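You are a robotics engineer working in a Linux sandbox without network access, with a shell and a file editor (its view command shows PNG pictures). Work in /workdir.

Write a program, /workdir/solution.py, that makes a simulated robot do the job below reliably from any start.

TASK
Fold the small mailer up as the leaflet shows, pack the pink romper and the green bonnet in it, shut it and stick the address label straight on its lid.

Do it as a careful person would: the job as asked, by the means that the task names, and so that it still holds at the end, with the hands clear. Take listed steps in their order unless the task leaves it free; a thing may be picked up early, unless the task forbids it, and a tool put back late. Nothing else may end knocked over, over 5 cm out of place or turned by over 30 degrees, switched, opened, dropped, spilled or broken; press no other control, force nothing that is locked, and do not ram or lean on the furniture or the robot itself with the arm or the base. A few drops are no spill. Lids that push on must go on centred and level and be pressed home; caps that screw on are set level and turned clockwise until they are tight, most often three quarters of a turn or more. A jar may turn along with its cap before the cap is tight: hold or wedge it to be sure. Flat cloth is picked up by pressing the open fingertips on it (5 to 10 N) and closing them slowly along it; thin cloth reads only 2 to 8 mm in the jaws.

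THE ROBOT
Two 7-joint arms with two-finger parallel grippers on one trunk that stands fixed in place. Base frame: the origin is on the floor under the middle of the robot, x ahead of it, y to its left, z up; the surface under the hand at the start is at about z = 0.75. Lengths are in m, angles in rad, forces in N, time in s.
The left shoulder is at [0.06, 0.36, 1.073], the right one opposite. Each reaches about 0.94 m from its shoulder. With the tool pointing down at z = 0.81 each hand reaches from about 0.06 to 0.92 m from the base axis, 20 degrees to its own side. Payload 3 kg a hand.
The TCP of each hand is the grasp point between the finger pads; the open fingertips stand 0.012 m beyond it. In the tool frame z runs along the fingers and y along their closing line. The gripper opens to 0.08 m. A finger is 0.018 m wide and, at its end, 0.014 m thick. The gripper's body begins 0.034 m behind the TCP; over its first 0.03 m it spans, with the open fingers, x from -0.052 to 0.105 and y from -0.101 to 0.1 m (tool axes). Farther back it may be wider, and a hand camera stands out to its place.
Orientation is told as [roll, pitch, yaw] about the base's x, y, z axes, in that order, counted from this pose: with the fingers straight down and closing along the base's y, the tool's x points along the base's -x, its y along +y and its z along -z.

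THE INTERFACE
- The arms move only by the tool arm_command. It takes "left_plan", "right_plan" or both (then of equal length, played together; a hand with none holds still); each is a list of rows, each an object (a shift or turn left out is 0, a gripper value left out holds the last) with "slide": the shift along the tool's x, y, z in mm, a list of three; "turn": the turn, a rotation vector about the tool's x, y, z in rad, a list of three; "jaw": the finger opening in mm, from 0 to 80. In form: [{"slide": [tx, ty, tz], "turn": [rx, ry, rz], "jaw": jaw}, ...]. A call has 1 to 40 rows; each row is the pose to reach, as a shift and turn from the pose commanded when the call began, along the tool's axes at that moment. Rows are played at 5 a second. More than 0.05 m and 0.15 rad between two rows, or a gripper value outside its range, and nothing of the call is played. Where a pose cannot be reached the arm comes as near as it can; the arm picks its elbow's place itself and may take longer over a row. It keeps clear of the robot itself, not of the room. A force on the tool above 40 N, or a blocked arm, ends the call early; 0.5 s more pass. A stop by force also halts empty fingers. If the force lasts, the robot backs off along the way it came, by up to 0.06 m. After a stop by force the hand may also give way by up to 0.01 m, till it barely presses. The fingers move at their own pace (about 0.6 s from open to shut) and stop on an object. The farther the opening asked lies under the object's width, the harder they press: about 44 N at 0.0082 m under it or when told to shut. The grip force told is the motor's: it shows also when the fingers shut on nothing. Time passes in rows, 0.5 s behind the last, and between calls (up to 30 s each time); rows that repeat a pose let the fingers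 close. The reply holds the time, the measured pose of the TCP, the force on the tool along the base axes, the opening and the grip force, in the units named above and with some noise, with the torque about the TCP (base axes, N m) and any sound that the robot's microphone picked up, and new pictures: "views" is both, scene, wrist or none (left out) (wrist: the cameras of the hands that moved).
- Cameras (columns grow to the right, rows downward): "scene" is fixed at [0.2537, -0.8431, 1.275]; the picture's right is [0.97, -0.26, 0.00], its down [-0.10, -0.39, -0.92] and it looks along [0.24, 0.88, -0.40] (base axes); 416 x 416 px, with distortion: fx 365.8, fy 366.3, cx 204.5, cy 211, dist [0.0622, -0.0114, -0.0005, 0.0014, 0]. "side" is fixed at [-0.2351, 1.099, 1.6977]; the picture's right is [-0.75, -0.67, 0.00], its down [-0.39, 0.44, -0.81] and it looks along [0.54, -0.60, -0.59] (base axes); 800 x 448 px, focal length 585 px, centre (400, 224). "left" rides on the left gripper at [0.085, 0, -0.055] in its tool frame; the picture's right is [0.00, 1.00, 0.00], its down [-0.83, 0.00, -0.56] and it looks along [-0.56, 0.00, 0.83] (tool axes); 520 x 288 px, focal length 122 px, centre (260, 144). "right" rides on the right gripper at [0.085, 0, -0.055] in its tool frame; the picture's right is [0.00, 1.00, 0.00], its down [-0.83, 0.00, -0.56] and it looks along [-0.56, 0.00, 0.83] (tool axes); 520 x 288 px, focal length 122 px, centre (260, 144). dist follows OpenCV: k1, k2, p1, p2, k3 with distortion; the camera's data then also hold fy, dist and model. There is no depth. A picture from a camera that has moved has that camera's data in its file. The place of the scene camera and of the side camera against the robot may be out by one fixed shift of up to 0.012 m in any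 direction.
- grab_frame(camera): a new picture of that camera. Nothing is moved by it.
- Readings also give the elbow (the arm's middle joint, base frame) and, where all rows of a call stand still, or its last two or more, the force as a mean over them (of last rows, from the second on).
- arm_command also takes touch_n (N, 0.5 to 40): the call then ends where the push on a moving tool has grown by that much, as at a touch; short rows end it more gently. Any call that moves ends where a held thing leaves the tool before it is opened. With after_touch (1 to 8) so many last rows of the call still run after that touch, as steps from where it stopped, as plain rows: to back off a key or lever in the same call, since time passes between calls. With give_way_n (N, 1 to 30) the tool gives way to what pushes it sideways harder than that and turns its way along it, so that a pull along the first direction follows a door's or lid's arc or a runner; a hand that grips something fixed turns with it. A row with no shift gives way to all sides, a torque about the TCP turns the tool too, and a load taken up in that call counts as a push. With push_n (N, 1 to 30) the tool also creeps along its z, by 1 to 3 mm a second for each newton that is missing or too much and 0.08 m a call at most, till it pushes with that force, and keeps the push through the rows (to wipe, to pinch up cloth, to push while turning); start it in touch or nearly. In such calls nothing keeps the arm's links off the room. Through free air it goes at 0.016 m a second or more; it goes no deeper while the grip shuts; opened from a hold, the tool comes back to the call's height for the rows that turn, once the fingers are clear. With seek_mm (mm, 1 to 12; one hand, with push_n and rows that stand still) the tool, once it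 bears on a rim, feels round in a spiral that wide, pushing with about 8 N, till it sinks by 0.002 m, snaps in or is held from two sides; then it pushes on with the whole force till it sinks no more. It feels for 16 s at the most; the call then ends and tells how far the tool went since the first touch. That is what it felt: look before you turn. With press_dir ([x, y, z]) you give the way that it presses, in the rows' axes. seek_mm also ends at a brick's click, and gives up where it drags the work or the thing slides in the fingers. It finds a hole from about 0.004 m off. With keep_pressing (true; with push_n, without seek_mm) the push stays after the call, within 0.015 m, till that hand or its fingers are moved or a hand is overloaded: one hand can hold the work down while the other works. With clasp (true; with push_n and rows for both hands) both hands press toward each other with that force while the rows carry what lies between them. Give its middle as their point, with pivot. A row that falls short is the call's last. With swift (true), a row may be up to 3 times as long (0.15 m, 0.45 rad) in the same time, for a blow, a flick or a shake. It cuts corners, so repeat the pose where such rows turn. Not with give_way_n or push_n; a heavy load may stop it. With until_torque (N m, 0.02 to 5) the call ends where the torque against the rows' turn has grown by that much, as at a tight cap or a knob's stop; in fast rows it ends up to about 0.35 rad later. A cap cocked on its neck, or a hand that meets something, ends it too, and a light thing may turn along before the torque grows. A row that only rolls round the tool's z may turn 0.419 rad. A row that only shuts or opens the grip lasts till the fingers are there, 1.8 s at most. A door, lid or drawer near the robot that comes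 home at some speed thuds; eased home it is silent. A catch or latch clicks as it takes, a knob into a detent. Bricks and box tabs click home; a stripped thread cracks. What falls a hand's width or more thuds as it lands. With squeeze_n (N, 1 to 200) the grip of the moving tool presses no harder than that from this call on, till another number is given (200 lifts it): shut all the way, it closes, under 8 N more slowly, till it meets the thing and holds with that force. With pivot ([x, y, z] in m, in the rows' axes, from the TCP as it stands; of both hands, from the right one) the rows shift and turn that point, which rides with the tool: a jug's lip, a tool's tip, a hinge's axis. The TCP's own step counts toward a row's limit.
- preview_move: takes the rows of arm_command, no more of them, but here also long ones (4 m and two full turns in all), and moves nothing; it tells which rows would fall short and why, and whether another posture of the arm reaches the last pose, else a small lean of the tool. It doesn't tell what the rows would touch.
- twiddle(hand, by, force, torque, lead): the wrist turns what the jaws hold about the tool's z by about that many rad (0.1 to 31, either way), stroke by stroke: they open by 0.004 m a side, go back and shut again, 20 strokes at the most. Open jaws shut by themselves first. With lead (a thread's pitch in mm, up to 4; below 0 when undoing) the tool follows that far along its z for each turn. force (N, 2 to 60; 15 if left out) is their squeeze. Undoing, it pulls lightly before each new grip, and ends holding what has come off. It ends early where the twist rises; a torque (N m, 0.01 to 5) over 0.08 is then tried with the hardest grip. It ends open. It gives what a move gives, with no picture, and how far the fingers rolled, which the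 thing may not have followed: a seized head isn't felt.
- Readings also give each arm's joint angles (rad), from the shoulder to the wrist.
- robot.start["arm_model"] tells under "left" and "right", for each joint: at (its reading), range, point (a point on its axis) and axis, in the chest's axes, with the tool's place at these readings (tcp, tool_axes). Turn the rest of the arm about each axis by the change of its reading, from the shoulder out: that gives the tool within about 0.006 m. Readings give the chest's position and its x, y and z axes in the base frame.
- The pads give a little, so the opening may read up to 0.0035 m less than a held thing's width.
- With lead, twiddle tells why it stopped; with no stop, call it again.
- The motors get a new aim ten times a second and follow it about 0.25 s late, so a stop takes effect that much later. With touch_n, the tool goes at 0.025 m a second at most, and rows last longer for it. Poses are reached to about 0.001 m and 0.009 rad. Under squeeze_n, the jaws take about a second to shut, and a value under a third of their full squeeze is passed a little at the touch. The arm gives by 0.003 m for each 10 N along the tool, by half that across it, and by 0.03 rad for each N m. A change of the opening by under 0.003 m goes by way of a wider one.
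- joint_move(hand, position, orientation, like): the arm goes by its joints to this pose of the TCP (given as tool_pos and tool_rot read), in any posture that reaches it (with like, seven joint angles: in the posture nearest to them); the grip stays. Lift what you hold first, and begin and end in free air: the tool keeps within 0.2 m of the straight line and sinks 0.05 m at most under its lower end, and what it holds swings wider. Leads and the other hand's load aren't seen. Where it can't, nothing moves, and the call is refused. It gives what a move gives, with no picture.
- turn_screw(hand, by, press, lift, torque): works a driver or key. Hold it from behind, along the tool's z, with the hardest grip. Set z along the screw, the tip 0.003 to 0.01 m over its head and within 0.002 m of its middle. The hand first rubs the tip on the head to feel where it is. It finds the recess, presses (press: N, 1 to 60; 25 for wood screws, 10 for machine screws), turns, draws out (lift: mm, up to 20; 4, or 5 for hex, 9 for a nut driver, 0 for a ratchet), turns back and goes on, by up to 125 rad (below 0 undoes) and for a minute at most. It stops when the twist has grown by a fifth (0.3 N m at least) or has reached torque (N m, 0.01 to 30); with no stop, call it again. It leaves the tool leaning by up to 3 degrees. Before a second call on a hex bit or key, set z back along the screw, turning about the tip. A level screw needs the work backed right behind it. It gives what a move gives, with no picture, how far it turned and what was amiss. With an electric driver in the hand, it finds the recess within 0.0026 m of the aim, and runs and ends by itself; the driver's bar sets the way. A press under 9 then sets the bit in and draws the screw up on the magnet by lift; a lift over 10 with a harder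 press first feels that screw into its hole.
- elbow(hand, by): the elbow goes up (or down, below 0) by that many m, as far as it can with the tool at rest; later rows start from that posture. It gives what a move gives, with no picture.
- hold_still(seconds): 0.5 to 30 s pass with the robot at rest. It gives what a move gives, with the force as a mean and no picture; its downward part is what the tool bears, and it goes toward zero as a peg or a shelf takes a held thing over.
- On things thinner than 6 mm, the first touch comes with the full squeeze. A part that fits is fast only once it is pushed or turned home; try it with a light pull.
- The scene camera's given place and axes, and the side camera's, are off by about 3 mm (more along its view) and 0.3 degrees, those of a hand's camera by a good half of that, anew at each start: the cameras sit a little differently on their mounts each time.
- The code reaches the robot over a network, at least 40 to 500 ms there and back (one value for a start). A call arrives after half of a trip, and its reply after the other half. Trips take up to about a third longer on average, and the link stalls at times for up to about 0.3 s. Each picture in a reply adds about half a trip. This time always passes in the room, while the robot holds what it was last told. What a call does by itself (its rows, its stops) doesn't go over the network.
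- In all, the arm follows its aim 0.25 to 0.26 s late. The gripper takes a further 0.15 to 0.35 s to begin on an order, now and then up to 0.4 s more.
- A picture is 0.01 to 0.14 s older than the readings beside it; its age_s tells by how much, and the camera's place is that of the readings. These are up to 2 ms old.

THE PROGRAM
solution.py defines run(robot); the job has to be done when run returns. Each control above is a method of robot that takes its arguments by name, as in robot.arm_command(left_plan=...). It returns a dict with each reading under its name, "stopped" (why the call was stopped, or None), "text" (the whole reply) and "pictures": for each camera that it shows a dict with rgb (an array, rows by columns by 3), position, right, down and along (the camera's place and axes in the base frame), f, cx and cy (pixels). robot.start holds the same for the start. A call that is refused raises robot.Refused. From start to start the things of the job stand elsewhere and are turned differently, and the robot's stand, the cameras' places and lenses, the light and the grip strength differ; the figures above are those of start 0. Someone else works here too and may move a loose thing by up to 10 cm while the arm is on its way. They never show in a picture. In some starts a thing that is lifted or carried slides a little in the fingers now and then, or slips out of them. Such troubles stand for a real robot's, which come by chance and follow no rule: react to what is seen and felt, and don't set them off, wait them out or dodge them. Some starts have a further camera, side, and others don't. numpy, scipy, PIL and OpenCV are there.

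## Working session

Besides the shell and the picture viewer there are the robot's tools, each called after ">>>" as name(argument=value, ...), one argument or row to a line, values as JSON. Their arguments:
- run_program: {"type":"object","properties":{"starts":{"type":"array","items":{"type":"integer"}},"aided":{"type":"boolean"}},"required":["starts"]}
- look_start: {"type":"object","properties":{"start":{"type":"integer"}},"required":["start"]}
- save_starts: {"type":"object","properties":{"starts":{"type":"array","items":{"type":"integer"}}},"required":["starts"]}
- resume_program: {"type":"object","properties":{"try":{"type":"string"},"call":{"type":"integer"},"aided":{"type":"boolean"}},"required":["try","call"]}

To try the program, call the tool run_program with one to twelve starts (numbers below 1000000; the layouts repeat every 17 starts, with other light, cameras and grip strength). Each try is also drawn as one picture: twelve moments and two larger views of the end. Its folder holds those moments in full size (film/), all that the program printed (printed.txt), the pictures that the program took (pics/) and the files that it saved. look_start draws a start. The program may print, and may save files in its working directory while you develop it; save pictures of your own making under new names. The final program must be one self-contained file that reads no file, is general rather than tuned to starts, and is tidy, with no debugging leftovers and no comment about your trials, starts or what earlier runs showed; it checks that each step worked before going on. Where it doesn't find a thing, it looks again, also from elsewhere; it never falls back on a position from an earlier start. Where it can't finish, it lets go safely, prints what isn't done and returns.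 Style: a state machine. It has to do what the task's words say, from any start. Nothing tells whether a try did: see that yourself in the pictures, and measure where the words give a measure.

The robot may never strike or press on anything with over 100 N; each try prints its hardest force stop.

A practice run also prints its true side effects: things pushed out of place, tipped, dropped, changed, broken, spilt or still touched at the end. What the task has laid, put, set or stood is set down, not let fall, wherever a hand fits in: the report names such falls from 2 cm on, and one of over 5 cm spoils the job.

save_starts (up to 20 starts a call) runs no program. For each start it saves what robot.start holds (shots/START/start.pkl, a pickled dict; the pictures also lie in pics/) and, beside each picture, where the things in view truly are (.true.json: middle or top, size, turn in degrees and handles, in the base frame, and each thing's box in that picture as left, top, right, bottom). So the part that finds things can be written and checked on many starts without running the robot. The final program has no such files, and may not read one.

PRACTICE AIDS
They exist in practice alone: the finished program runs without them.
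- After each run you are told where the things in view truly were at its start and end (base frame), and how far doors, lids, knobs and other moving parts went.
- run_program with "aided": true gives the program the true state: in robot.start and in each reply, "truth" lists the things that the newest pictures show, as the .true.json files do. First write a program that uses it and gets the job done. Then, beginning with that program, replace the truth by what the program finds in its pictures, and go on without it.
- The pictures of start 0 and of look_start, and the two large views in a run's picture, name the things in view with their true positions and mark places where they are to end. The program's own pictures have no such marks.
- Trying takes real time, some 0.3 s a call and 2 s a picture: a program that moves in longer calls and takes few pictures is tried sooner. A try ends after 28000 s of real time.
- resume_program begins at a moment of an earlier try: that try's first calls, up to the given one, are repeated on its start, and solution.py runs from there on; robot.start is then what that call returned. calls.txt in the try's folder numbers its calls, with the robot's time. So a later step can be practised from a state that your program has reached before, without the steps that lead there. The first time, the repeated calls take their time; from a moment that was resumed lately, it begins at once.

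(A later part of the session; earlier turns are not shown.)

```bash
cd /workdir && wc -l src/* && cat src/h_job.py src/i_job2.py
```

```text
  171 src/a_geometry.py
  157 src/b_arms.py
  123 src/c_views.py
  154 src/d_fit.py
  103 src/e_things.py
   70 src/f_eyes.py
  148 src/g_paths.py
  348 src/h_job.py
  249 src/i_job2.py
 1523 total
# ------------------------------------------------------------------------------------------------------ the job

FINGER_ROOM = 189.0     # nearer than this, a finger below the table top meets the robot
WORK_REACH = 555.0
LID_TOP = 67.5
LABEL_HEIGHT = 75.0


class SidePlan(NamedTuple):
    """How a side is folded: the front wall's angle in the holding hand, the back wall's angle and how much it
    yields, and the line and angle of the roll that lifts the flap off the table."""
    front: float
    back: float
    give: float
    pivot: float
    roll: float


SIDE_PLANS = {RIGHT: SidePlan(78, 80, 1.0, 238, 13.5), LEFT: SidePlan(83, 84, 0.4, 104, 20.5)}


class Job:
    """The state machine. Each state begins and ends with free hands and returns the name of the next."""

    def __init__(self, robot):
        self.arms = Arms(robot)
        self.eyes = Eyes(robot, self.arms)
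        self.box = None
        self.middle = 0.0

    # ---- helpers

    def place_box(self, box):
        self.box = self.arms.frame = box

    def expect(self, side=None, **folds):
        self.box.folds.update(self.named(side, folds))

    def fold(self, side, name):
        return self.box.folds[f'{SIDE[side]} {name}']

    @staticmethod
    def named(side, folds):
        prefix = SIDE[side] + ' ' if side else ''
        return {name if name in PANELS else prefix + name.replace('_', ' '): value for name, value in folds.items()}

    def look(self, side=None, **uncertain):
        """Finds the mailer anew. The creases named are uncertain by so many degrees."""
        self.place_box(self.eyes.mailer(self.box, self.eyes.views(*ALL_CAMERAS), self.named(side, uncertain)))

    def look_from_above(self, side=None, **uncertain):
        for hand in SIDE:
            self.arms.home(hand, HOME._replace(tcp=HOME.tcp + (0, hand * self.box.y / 2, 0)))
        x = max(-20.0, 370 - self.box.x)
        self.arms.move_both({hand: [lookout(x, 190, 215)] for hand in SIDE}, settle=2)
        self.look(side, **uncertain)

    def hold_wall(self, side, angle, radius=38.0, y=70.0, tilt=10.0, jaw=36):
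        """Takes the front wall between the fingers and brings it to `angle`."""
        arms, now = self.arms, self.box.folds['front']
        arms.move(side, wall_grip(now, 160, y, tilt).shifted(x=-10).opened(jaw), wall_grip(now, 78, y, tilt))
        arms.move(side, wall_grip(now, radius, y, tilt), step=15, settle=1)
        arms.jaws(side, 0)
        arms.move(side, wall_grip(angle, radius, y, tilt), step=4, settle=1)
        if not 1.5 < arms.width(side) < 4.5:
            raise Trouble('the front wall is not between the fingers')
        self.expect(front=angle)

    def let_go_wall(self, side, angle, radius=38.0, y=70.0, tilt=10.0, jaw=30):
        pose = wall_grip(angle, radius, y, tilt)
        self.arms.move(side, pose, pose.opened(jaw))
        self.arms.move(side, wall_grip(angle, 82, y, tilt), wall_grip(angle, 150, y, tilt).shifted(x=-15), step=30)

    def carry(self, side, x, y):
        """Slides the mailer, held by its front wall, to a new place and presses it down there."""
        arms, grip = self.arms, wall_grip(self.box.folds['front'])
        arms.shift(side, (0, 0, 2))
        self.place_box(Mailer(x, y, 0.0, self.box.folds))
        arms.move(side, grip.shifted(z=2), step=20, turn=4)
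        arms.move(side, grip.shifted(z=-4), step=2, settle=2)

    # ---- finding the blank

    def survey(self):
        arms, eyes = self.arms, self.eyes
        arms.frame = BASE
        for side in SIDE:
            arms.home(side)
        for x in (470, 600, 380):
            arms.move_both({side: [lookout(x, 170, 260)] for side in SIDE}, settle=2)
            views = eyes.views('left', 'right')
            blank = eyes.blank(views)
            if blank:
                break
        else:
            raise Trouble('the flat mailer is not to be seen')
        self.place_box(blank)
        arms.move_both({side: [lookout(20, 170, 170)] for side in SIDE}, settle=2)
        views += eyes.views(*ALL_CAMERAS)
        arms.move_both({side: [tip_at((70, 200, 150), attitude(60, -10))] for side in SIDE}, settle=2)
        views += eyes.views('left', 'right')
        self.place_box(eyes.calibrate(blank, views))
        eyes.table_edge = find_table_edge(views[:4], self.box)
        if not eyes.table_edge:
            raise Trouble("the table's front edge is not to be seen")
        self.middle = find_free_middle(views, self.work_x(), self.box.y)
        return 'overhang'

    def work_x(self):
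        return min(WORK_REACH, self.eyes.table_edge.x + 335)

    # ---- the front and back walls

    def overhang(self):
        """Slides the blank till its front edge stands out over the table's, where a finger can get under it."""
        arms, edge = self.arms, self.eyes.table_edge
        for _ in range(4):
            start = self.box
            along = edge.from_base(start.origin)[1]
            room = edge.to_base((0, along + 105 * self.pusher(), 0))[0] - FINGER_ROOM
            x, y, _ = edge.to_base((-FRONT_EDGE - np.clip(room, 10, 15), along, 0))
            if abs(start.x - x) < 2.5 and abs(start.yaw - edge.yaw) < 2:
                return 'crease_back'
            way = 1 if start.x > x - 2 else -1
            arms.move_both({side: [flap_hook(way, 9, 130), flap_hook(way, 9, 30)] for side in SIDE}, settle=2)
            self.look()
            if np.linalg.norm(self.box.origin - start.origin) < 4:
                self.slide_blank(way, Mailer(x, y, edge.yaw))
            arms.move_both({side: [arms.aimed(side).shifted(4 * way, 0, 3), arms.aimed(side).shifted(45, 0, 130)]
                            for side in SIDE}, settle=2)
            self.look()
        raise Trouble("the blank will not stay at the table's edge")

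    def slide_blank(self, way, goal):
        arms, start = self.arms, self.box
        arms.move_both({side: [flap_hook(way, 9, 6)] for side in SIDE}, step=12, settle=1)
        arms.move_both({side: [flap_hook(way, 9, 0.2)] for side in SIDE}, step=1)
        self.place_box(goal)
        begin = {side: goal.pose_from_base(side, start.pose_to_base(side, flap_hook(way, 0, 0.2))) for side in SIDE}
        arms.move_both({side: [begin[side], flap_hook(way, 0, 0.2)] for side in SIDE}, step=4, settle=2)

    def touch_front_edge(self, side, crease):
        """Brings the finger up to the blank's front edge and tells how far that lies from where it was expected."""
        arms, pose = self.arms, front_push(crease, 0, 14)
        arms.move(side, pose.shifted(x=-4), step=15)
        if not arms.move(side, pose.shifted(x=5), step=1, touch_n=2):
            raise Trouble("the blank's front edge was not felt")
        return arms.actual(side).tcp[0] - pose.tcp[0]

    def pusher(self):
        return RIGHT if self.box.y > 20 else LEFT

    def crease_back(self):
        """Pins the back wall and lifts all that lies before it, so that the lid will stand clear of the table."""
        arms, pusher = self.arms, self.pusher()
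        start = front_push(HALF_DEPTH, 0, 14)
        arms.move_both({pusher: [start.shifted(0, 0, 110), start.shifted(-14, 0, 50), start.shifted(-14, 0, 25)],
                        -pusher: [floor_pin(100, 110, -25), floor_pin(100, 60, -25), floor_pin(100, 8, -25)]})
        arms.move(-pusher, floor_pin(100, -2, -25), floor_pin(97, -2, -25), step=2)
        arms.pin(-pusher, 24)
        off = self.touch_front_edge(pusher, HALF_DEPTH)

        def lifted(angle, depth=10, firm=0.0):
            return front_push(HALF_DEPTH, angle, depth).shifted(x=off + firm)
        arms.move(pusher, *[lifted(angle, depth, 1.5) for angle, depth in ((2, 12), (5, 11), (10, 10), (17, 10), (25, 10))],
                  step=8)
        arms.move(pusher, *[lifted(angle, 10, 1) for angle in range(32, 73, 8)], step=15, settle=2)
        arms.move(pusher, lifted(60), lifted(48), lifted(36), lifted(28, 10, -20), step=25)
        arms.unpin(-pusher)
        arms.move(-pusher, floor_pin(80, 90, -30), settle=2)
        self.expect(floor=30, back=30)
        self.look(floor=10, back=10)
        if self.box.folds['back'] < 18:
            raise Trouble('the back crease did not take')
        return 'raise_front'

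    def raise_front(self):
        """Pins the floor and folds the front wall far past upright, because card springs back."""
        arms, pusher = self.arms, self.pusher()
        start = front_push(-HALF_DEPTH, 0, 14)

        def rocking(angle):
            return floor_pin(HALF_DEPTH - 34.5 * cos(angle) + 2.5 * sin(angle), 1.25 + 34.5 * sin(angle) + 1.25 * cos(angle), -30)
        arms.move_both({-pusher: [floor_pin(80, 70, -30), floor_pin(35, 60, -30), rocking(50)],
                        pusher: [start.shifted(-14, 0, 95), start.shifted(-18, 0, 50), start.shifted(-14, 0, 25)]})
        arms.move(-pusher, rocking(30), rocking(15), rocking(5), step=6)
        arms.move(-pusher, floor_pin(14, -2, -30), floor_pin(11, -2, -30), step=2)
        arms.pin(-pusher, 24)
        self.expect(floor=0)
        self.look()
        off = self.touch_front_edge(pusher, -HALF_DEPTH)

        def face(angle, radius=56):
            return front_push(-HALF_DEPTH, angle, 0, radius).shifted(x=off)
        arms.move(pusher, *[front_push(-HALF_DEPTH, angle, depth).shifted(x=off + firm) for angle, depth, firm in
                            ((5, 13, 1.5), (12, 11, 1.5), (25, 9, 1.5), (45, 8, 0.5), (60, 8, 0))], step=4)
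        arms.move(pusher, *[face(angle) for angle in (75, 90, 103, 115, 128, 140)], step=8, settle=2)
        arms.wait(22)
        arms.move(pusher, face(115), face(95), face(70), face(70, 110), step=20)
        arms.shift(pusher, (0, 50, 50))
        arms.unpin(-pusher)
        arms.shift(-pusher, (5, 0, 50), (30, 0, 150), step=25)
        self.expect(front=82, floor=self.box.folds['back'])
        self.look_from_above(floor=15)
        return 'push_in'

    def push_in(self):
        """Pushes the blank back from the table's edge, to where both arms have room."""
        arms, pusher = self.arms, self.pusher()
        way = min(500.0, self.eyes.table_edge.x + 280) - self.box.x
        if way > 10:
            arms.move(pusher, front_nudge(-70, 150), front_nudge(-70, 80), front_nudge(-60, 54))
            arms.move(pusher, front_nudge(way - 36, 54), step=10, settle=1)
            arms.shift(pusher, (-15, 0, 10), (-25, 30, 140))
            self.box.x += way
            self.look_from_above(floor=15)
        return 'raise_back'

    def raise_back(self):
        """Pins the left flap and pushes the back wall far past upright, by the lid's far end."""
        arms, y = self.arms, min(0.0, self.box.y + 75)
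        arms.move(LEFT, flap_pin(0).shifted(90, 10, 150), flap_pin(45))
        arms.move(LEFT, flap_pin(30), flap_pin(15), flap_pin(4), step=10)
        arms.move(LEFT, flap_pin(0).shifted(z=-2), step=2)
        arms.pin(LEFT, 20)
        self.expect(floor=0)
        self.look(front=6, back=6)
        if self.box.folds['front'] < 65:
            raise Trouble('the front wall did not stay up')
        rest, lean = self.box.folds['back'], 8 if self.box.x > 520 else 0
        arms.move(RIGHT, tip_at((150, 90, 230), attitude(), 0), back_push(rest + 14, 0, 250, y, lean),
                  back_push(rest - 4, 20, 228, y, lean))
        arms.move(RIGHT, *[back_push(angle, 20, 217.5, y, lean) for angle in np.linspace(rest - 1, 84, 8)],
                  *[back_push(angle, 0, 196, y) for angle in (92, 100, 108, 116, 124, 132, 138)], step=25)
        arms.move(RIGHT, back_push(144, 0, 196, y), step=8, settle=2)
        arms.wait(25)
        arms.move(RIGHT, *[back_push(angle, 0, 196, y) for angle in (130, 115, 100, 85, 70, 62)],
                  back_push(62, 0, 270, y), step=40)
        arms.shift(RIGHT, (0, 130, 20))
        arms.unpin(LEFT)
        arms.shift(LEFT, (10, 10, 40), (80, 30, 150))
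        self.expect(back=79)
        self.look_from_above(front=4, back=8)
        if self.box.folds['back'] < 65:
            raise Trouble('the back wall did not stay up')
        return 'fold_right'

    # ---- the side walls

    def fold_right(self):
        self.fold_side(RIGHT, self.middle)
        return 'fold_left'

    def fold_left(self):
        self.fold_side(LEFT, float(np.clip(-40, self.middle - 60, self.middle)))
        return 'pack_romper'

    def fold_side(self, side, y):
        """One hand holds the front wall while the other folds the ears in and rolls the side wall over them."""
        arms, holder, plan = self.arms, -side, SIDE_PLANS[side]
        arms.move(side, lookout(0, 230, 260))
        self.hold_wall(holder, plan.front)
        self.carry(holder, self.work_x(), y)
        arms.move(side, lookout(-20, 200, 200), settle=2)
        self.look(back=4)
        arms.home(side)
        self.fold_ears(side, plan)
        self.raise_flap(side, plan)
        arms.move(holder, *[wall_grip(angle).shifted(z=-4) for angle in (84, 87, 90)], step=4, settle=2)
        arms.move(side, roller(135, 121, 20), roller(135, 121, 44), roller(135, 121, 70), step=8, settle=2)
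        arms.move(side, roller(121, 120, 70), roller(100, 118, 70), roller(77, 107, 70), step=9, settle=2)
        if side == RIGHT:
            self.let_go_wall(holder, 90)
            self.hold_back_upright(holder)
        clicked = self.latch(side)
        if side == RIGHT:
            arms.jaws(holder, 60)
            arms.shift(holder, (0, 0, 45), (-60, 80, 45))
        else:
            self.let_go_wall(holder, 90)
        self.expect(side, front=86, back=89, outer=90, top=86, inner=92, front_ear=90, back_ear=90)
        self.look_from_above(side, front=4, back=4, outer=15)
        if not clicked or self.fold(side, 'outer') < 80:
            raise Trouble(f'the {SIDE[side]} wall did not lock')

    def fold_ears(self, side, plan):
        arms, path = self.arms, front_ear_path(plan.front)
        arms.move(side, path[0].shifted(-10, 60, 200), path[0].shifted(-10, 0, 70), path[0])
        arms.move(side, *path[1:], step=8, settle=2)
        arms.wait(18)
        arms.shift(side, (10, 25, 0), (10, 50, 20), (10, 70, 100), step=25)
        low, high = back_ear_paths(plan.back, plan.give)
        arms.move(side, low[0].shifted(-30, 20, 110), low[0].shifted(0, 10, 30), *low[:2])
        arms.move(side, *low[2:], step=8, settle=2)
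        arms.wait(6)
        arms.shift(side, (5, 25, 8), (5, 55, 30), (-20, 80, 100), step=25)
        arms.move(side, high[0].shifted(-30, 15, 90), high[0].shifted(-8, 8, 25), *high[:2])
        arms.move(side, *high[2:], step=8, settle=2)
        arms.wait(18)
        arms.shift(side, (-3, 22, 0), (-8, 45, 12), (-35, 70, 100), step=25, settle=2)
        self.expect(side, front_ear=83, back_ear=83)
        self.look(side, back=5, front_ear=15, back_ear=15)
< truncated 65 characters >k ear')) < 55:
            raise Trouble(f'a {SIDE[side]} ear did not stay in')

    def raise_flap(self, side, plan):
        """The holding hand rolls the mailer till the flap is off the table, and lowers it onto the other's fingers."""
        arms, holder, held = self.arms, -side, wall_grip(plan.front)
        inmost = (plan.pivot + 241) * cos(plan.roll) - plan.pivot - 20

        def rolled(*shares):
            return [held.turned(rot('x', -plan.roll * share), np.array([0, plan.pivot, 0])) for share in shares]
        arms.move_both({holder: rolled(0, 0.25, 0.5, 0.75, 1), side: [scoop(245, 170)]}, step=20)
        arms.move(side, scoop(245, 80))
        arms.move(side, scoop(inmost, 80), step=12, settle=1)
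        arms.move_both({holder: rolled(*np.linspace(5 / 6, 0, 6)) + [held.shifted(z=-4)],
                        side: [scoop(min(y, inmost), 80) for y in (207, 205, 202, 197, 191, 184, 182)]}, step=12, settle=2)
        self.expect(side, outer=40, top=7, inner=6)
        self.look(side, outer=20)
        if self.fold(side, 'outer') < 25:
            raise Trouble(f'the {SIDE[side]} flap slipped off the fingers')
        arms.move(side, *[under_flap(*step) for step in (
            (56, 90, 30, 112, -20), (58, 60, 24, 114, -24), (60, 30, 16, 116, -24), (62, 0, 10, 118, -20),
            (72, 0, 0, 118, -14), (80, 0, 0, 120, -14), (90, 0, 0, 120, -14))], step=12, settle=2)

    def hold_back_upright(self, side):
        """The first side only locks with the back wall upright, so this hand takes the tuck flap and sets it so."""
        arms, angle = self.arms, self.box.folds['back']
        arms.move(side, tip_at((-30, 90, 250), attitude(-90, 0, 10), 80), tuck_grip(angle, 250), tuck_grip(angle), settle=1)
        arms.jaws(side, 0)
        if arms.width(side) < 1.5:
            raise Trouble('the tuck flap is not between the fingers')
        arms.move(side, *[tuck_grip(step).shifted(z=-1) for step in np.linspace(angle, 92, 5)[1:]], step=10, settle=2)

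    def latch(self, side):
        """Rolls the inner wall down, pinches the side flat and presses its tab home. Tells whether it clicked."""
        arms = self.arms
        arms.heard.clear()
        arms.move(side, roller(60, 92, 70), roller(52, 70, 70), step=10, settle=2)
        for rest in ((52, 55, 70), (52, 55, 60)), ((54, 40, 60), (54, 40, 54)), ((60, 27, 47),):
            arms.move(side, *[roller(*step) for step in rest], step=8, settle=2)
        arms.move(side, roller(78, 27, 28), step=4, settle=2)
        arms.move(side, roller(100, 27, 0), step=4, settle=5)
        arms.move(side, settle=2, squeeze_n=8)
        arms.move(side, roller(100, 15, 0), step=2, settle=3)
        arms.move(side, roller(100, 19, 0), roller(85, 19, 30), settle=2)
        arms.shift(side, (0, 0, 60), (-20, 60, 130), step=20, squeeze_n=200)
        return 'click' in arms.heard

    # ---- the garments

    def pack_romper(self):
        self.pack('pink', 30)
        return 'pack_bonnet'

    def pack_bonnet(self):
        self.pack('green', 33)
        return 'crease_flaps'

    def pack(self, colour, height):
        arms = self.arms
        self.pick_garment(colour)
        arms.frame = self.box

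        def held(x, y, z):
            return tip_at((x, y, z), attitude(-6, 13))
        arms.move(LEFT, held(-25, 170, 175), held(-10, 15, 175), settle=1)
        if arms.width(LEFT) < 1:
            raise Trouble(f'the {colour} garment slipped from the fingers')
        arms.move(LEFT, held(-8, 15, height + 55), held(-6, 28, height + 22), held(-5, 36, height), step=20, settle=2)
        arms.jaws(LEFT, 44)
        arms.move(LEFT, held(-10, 34, 110), held(-30, 40, 180), step=25)
        arms.move(LEFT, lookout(-10, 40, 215), settle=2)
        if self.eyes.packed(colour, self.box) < 1000:
            raise Trouble(f'the {colour} garment is not in the mailer')
        self.look(front=3, back=3)

    def seek_garment(self, colour):
        arms, edge = self.arms, self.eyes.table_edge
        arms.frame = BASE
        for x, y in ((190, 370), (170, 500), (260, 180)):
            place = Frame(edge.x + x, self.middle + y)
            arms.move(LEFT, lookout(place.x + 40, place.y - 40, 260), settle=2)
            ends = self.eyes.garment(colour, place, 250)
            if ends:
                return ends
        raise Trouble(f'the {colour} garment is not to be seen')

    def pick_garment(self, colour):
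        """Presses the open fingers on one end of the garment and shuts them along it."""
        arms, ends = self.arms, self.seek_garment(colour)
        for _ in range(4):
            for arms.frame in ends:
                if arms.reaches(LEFT, [garment_pinch(z) for z in (150, 40, 4)]):
                    break
            else:
                raise Trouble(f'the {colour} garment is out of reach')
            aimed_at = arms.frame
            arms.move(LEFT, garment_pinch(150), garment_pinch(40), settle=2)
            ends = self.eyes.garment(colour, aimed_at, 120)
            if ends and np.linalg.norm(ends[0].origin - aimed_at.origin) < 12:
                arms.frame = min(ends, key=lambda end: abs(end.yaw - aimed_at.yaw))
                arms.move(LEFT, garment_pinch(22), step=12, settle=1)
                if arms.move(LEFT, garment_pinch(4), step=3, touch_n=3):
                    here = arms.aimed(LEFT)
                    arms.move(LEFT, *[here.opened(jaw) for jaw in (78, 78, 78, 62, 46, 30, 15, 0, 0)], push_n=10)
                    arms.shift(LEFT, (0, 0, 40), step=15, settle=1)
                    if arms.width(LEFT) > 1:
                        arms.shift(LEFT, (0, 0, 130))
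                        return
                ends = None
            arms.move(LEFT, arms.aimed(LEFT).shifted(z=110).opened(78))
            ends = ends or self.seek_garment(colour)
        raise Trouble(f'the {colour} garment could not be picked up')

    # ---- the lid

    def crease_flaps(self):
        """The right hand holds the front wall while the left folds the lid's tuck flap and its left wing."""
        arms = self.arms
        self.look_from_above(front=3, back=3, lid=3)
        lid, grip = Lid(self.box.folds['back']), (88, 48.0, 64.0, 25.0)
        arms.home(LEFT)
        self.hold_wall(RIGHT, *grip, jaw=26)
        arms.move(RIGHT, wall_grip(*grip).shifted(z=-3), step=4, settle=1)
        arms.move(LEFT, tip_at((-20, 90, 270), attitude(), 0), tip_at((85, 30, 270), attitude()), lid.tuck_push(0, 22), settle=1)
        arms.move(LEFT, *[lid.tuck_push(fold) for fold in (0, 15, 30, 45, 60, 75, 90, 100, 112, 121)], step=8, settle=2)
        arms.move(LEFT, lid.tuck_push(100), lid.tuck_push(80), lid.tuck_push(52), lid.tuck_push(52, 25), step=25)
        arms.shift(LEFT, (20, 80, 70))
        self.crease_wing(LEFT, lid)
        self.let_go_wall(RIGHT, *grip, jaw=22)
        arms.shift(RIGHT, (-30, 60, 40))
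        self.expect(LEFT, tuck=58, wing=88)
        self.look_from_above(LEFT, back=3, lid=4, tuck=10, wing=12)
        if self.box.folds['tuck'] < 40 or self.fold(LEFT, 'wing') < 65:
            raise Trouble("the lid's tuck flap or left wing did not stay folded")
        return 'crease_right_wing'

    def crease_right_wing(self):
        arms = self.arms
        arms.home(RIGHT)
        arms.move(LEFT, edge_pin(-110, 170), edge_pin(-90, 85), edge_pin(-49, 76), settle=1)
        arms.move(LEFT, edge_pin(-49, 66), step=3)
        arms.pin(LEFT, 14)
        self.crease_wing(RIGHT, Lid(self.box.folds['back']))
        arms.unpin(LEFT)
        arms.shift(LEFT, (-50, 0, 10), (-60, 40, 110))
        self.expect(RIGHT, wing=88)
        self.look_from_above(RIGHT, back=3, lid=4, tuck=6, wing=12)
        if self.fold(RIGHT, 'wing') < 65:
            raise Trouble("the lid's right wing did not stay folded")
        return 'shut'

    def crease_wing(self, side, lid):
        arms, start = self.arms, lid.wing_push(0, gap=24)
        arms.move(side, start.shifted(0, 75, 70), start.shifted(0, 40, 20), start, settle=1)
        arms.move(side, *[lid.wing_push(fold) for fold in range(0, 106, 15)],
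                  lid.wing_push(120, 39), lid.wing_push(132, 36), lid.wing_push(142, 34), step=8, settle=1)
        arms.move(side, lid.wing_push(153, 32), step=4, settle=2)
        arms.wait(20)
        clear = lid.wing_push(70, gap=25)
        arms.move(side, lid.wing_push(140, 34), *[lid.wing_push(fold) for fold in (120, 95, 70)],
                  clear, clear.shifted(-10, 50, 50), step=25)

    def shut(self):
        """The right hand pins the mailer. The left pinches the tuck flap, carries it down inside and presses."""
        arms, folds = self.arms, self.box.folds
        lid, tip, rest = Lid(91), folds['back'] + folds['lid'] - 90, folds['tuck']
        arms.home(LEFT)
        arms.home(RIGHT)
        arms.move(RIGHT, side_pin(190).shifted(-20, 50), side_pin(110).shifted(y=20), side_pin(78), settle=2)
        arms.move(RIGHT, side_pin(67), step=3)
        arms.pin(RIGHT, 24)
        start = lid.front_finger(tip, rest, -25, 14)
        arms.move(LEFT, start.shifted(-20, 30, 70), start.shifted(0, 0, 25), start, settle=2)
        arms.move(LEFT, *[lid.front_finger(*step, -25) for step in (
            (tip, rest), (7, rest + 4), (11, max(70, rest + 9)), (13, max(82, rest + 16)))], step=4)
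        arms.move(LEFT, lid.front_finger(14, 93, -27), step=4, settle=1)
        arms.move(LEFT, lid.pinch(18, 35).opened(46), step=4, settle=1)
        arms.jaws(LEFT, 35, settle=1)
        arms.move(LEFT, *[lid.pinch(tip, 35) for tip in (24, 30, 38, 46, 54)], lid.rear_finger(60, 24, 35), step=5, settle=1)
        arms.move(LEFT, *[lid.rear_finger(tip, lean, 35, 30, out) for tip, lean, out in (
            (66, 24, 0), (70, 20, 0), (75, 14, 0), (80, 6, 0), (85, -4, 1), (89, -8, 2))], step=4, turn=4, settle=2)
        arms.pin(LEFT, 12)
        arms.wait(30)
        arms.unpin(LEFT)
        arms.shift(LEFT, (0, 0, 25), (0, 20, 110), step=20)
        arms.unpin(RIGHT)
        arms.shift(RIGHT, (0, 20, 30), (0, 50, 110))
        self.expect(back=90, lid=91, tuck=88)
        self.look_from_above(front=3, lid=8)
        if self.lid_gap() > 14:
            raise Trouble('the lid did not stay shut')
        return 'label'

    def lid_gap(self):
        return LID * cos(self.box.folds['back'] + self.box.folds['lid'] - 90)

    # ---- the label

    def label(self):
        skew = self.pick_label()
        self.lay_label(skew)
        return 'rub_label'

    def seek_label(self):
        arms, edge = self.arms, self.eyes.table_edge
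        arms.frame = BASE
        for x, y in ((125, 375), (200, 450), (200, 250)):
            place = Frame(edge.x + x, self.middle - y)
            arms.move(RIGHT, lookout(place.x + 60, -place.y - 30, 230), settle=2)
            found = self.eyes.label('right', place, 130, 44, LABEL_HEIGHT)
            if found:
                return Frame(*place.to_base((*found[:2], 0))[:2], found[2])
        raise Trouble('the label is not to be seen')

    def pick_label(self):
        """Pinches the label's free end from the side and lifts it as the jaws shut. Returns the hand's skew."""
        arms = self.arms
        arms.home(RIGHT)
        arms.frame = label = self.seek_label()
        arms.move(RIGHT, lookout(50, 0, 150), settle=2)
        found = self.eyes.label('right', label, 110, 24, LABEL_HEIGHT)
        if not found:
            raise Trouble('the label is not to be seen')
        arms.frame = label = Frame(*label.to_base((*found[:2], 0))[:2], label.yaw + found[2])
        arms.home(RIGHT, Pose(np.array([520.0, 300.0, 300.0]), attitude()))
        for skew in (0, 10, -12, -24):
            def pinch(y, z, jaw, slope=38):
                return label_pinch(y, z, slope, jaw, skew)
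            if arms.reaches(RIGHT, [pinch(70, 170, 34), pinch(55, 89, 34), pinch(17.5, 62, 34), pinch(14, 170, 0, 50)]):
                break
        else:
            raise Trouble('the label is out of reach')
        arms.move(RIGHT, pinch(70, 170, 34), pinch(55, 89, 34), settle=2)
        found = self.eyes.label('right', label, 15, 8, LABEL_HEIGHT)
        arms.move(RIGHT, pinch(17.5, 62, 34), step=12, settle=2)
        arms.move(RIGHT, pinch(17.5, 66, 24), pinch(17.5, 69, 24), settle=3)
        arms.move(RIGHT, pinch(17.5, 74, 14), pinch(16.5, 86, 7), pinch(13.5, 100, 0), pinch(10.5, 110, 0), settle=4)
        arms.move(RIGHT, pinch(10.5, 175, 0, 50), step=15, settle=1)
        return skew

    def lay_label(self, skew):
        """Sets the label's far edge on the lid, lowers it about that edge, presses, and peels the finger off."""
        arms, depth = self.arms, 10.5
        top = LID_TOP + self.lid_gap() * 0.85

        def edge(angle, slope, jaw, up=0.0):
            return label_pinch(-30 + 60 * cos(angle), top + 60 * sin(angle) + up, slope, jaw, skew, depth)
        arms.frame = self.box
        arms.move(LEFT, lookout(40, 150, 200), lookout(40, 140, 135))
        arms.move(RIGHT, edge(50, 50, 0, 75), edge(50, 50, 0, 12), settle=2)
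        hand = arms.measured(RIGHT)
        held = hand.axes @ attitude(0, skew, -90).T
        found = self.eyes.label('left', Plane(hand.point((0, 0, 12 - depth)) + held @ (31.5, 30, 0), held), 18, 20)
        arms.move(RIGHT, edge(50, 50, 0), step=3, settle=1)
        arms.move(RIGHT, *[edge(50, 50, jaw) for jaw in (8, 16, 24, 30)], settle=2)
        arms.move(RIGHT, *[edge(angle, slope, 30) for angle, slope in ((46, 62), (40, 74), (33, 84), (30, 92), (29, 95))],
                  step=8, settle=2)
        arms.move(RIGHT, edge(14, 95, 30), step=3, touch_n=4)
        press = {'push_n': 8, 'press_dir': arms.downward(RIGHT)}
        arms.move(RIGHT, settle=3, **press)
        here = arms.aimed(RIGHT)
        arms.move(RIGHT, *[Pose(here.point((0, (jaw - 30) / 2, 0)), here.axes, jaw) for jaw in range(35, 75, 5)],
                  settle=3, **press)
        arms.shift(RIGHT, (0, 0, 30), (0, 30, 100), step=15)

    def rub_label(self):
        arms = self.arms
        self.look_from_above(lid=4)
        top = LID_TOP + self.lid_gap() / 2
        found = self.eyes.label('left', self.box, 40, 24, top)
        if not found:
            raise Trouble('the label is not on the lid')
        arms.home(RIGHT)
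        arms.frame = Frame(*self.box.to_base((*found[:2], 0))[:2], self.box.yaw + found[2])
        arms.move(LEFT, tip_at((-30, 0, 130), attitude(), 20))
        for x in (-30, -10, 10, 30):
            arms.move(LEFT, tip_at((x, 0, top + 14), attitude()))
            arms.move(LEFT, tip_at((x, 0, LID_TOP - 8), attitude()), step=3, touch_n=5)
            arms.move(LEFT, settle=4, push_n=9)
            arms.shift(LEFT, (0, 0, 18))
        arms.shift(LEFT, (0, 30, 100))
        arms.frame = self.box
        self.look_from_above(lid=4)
        self.eyes.label('left', self.box, 40, 24, top)
        return None

    # ---- the machine

    def run(self, state='survey'):
        while state:
            state = getattr(self, state)()


def run(robot):
    Job(robot).run()
```

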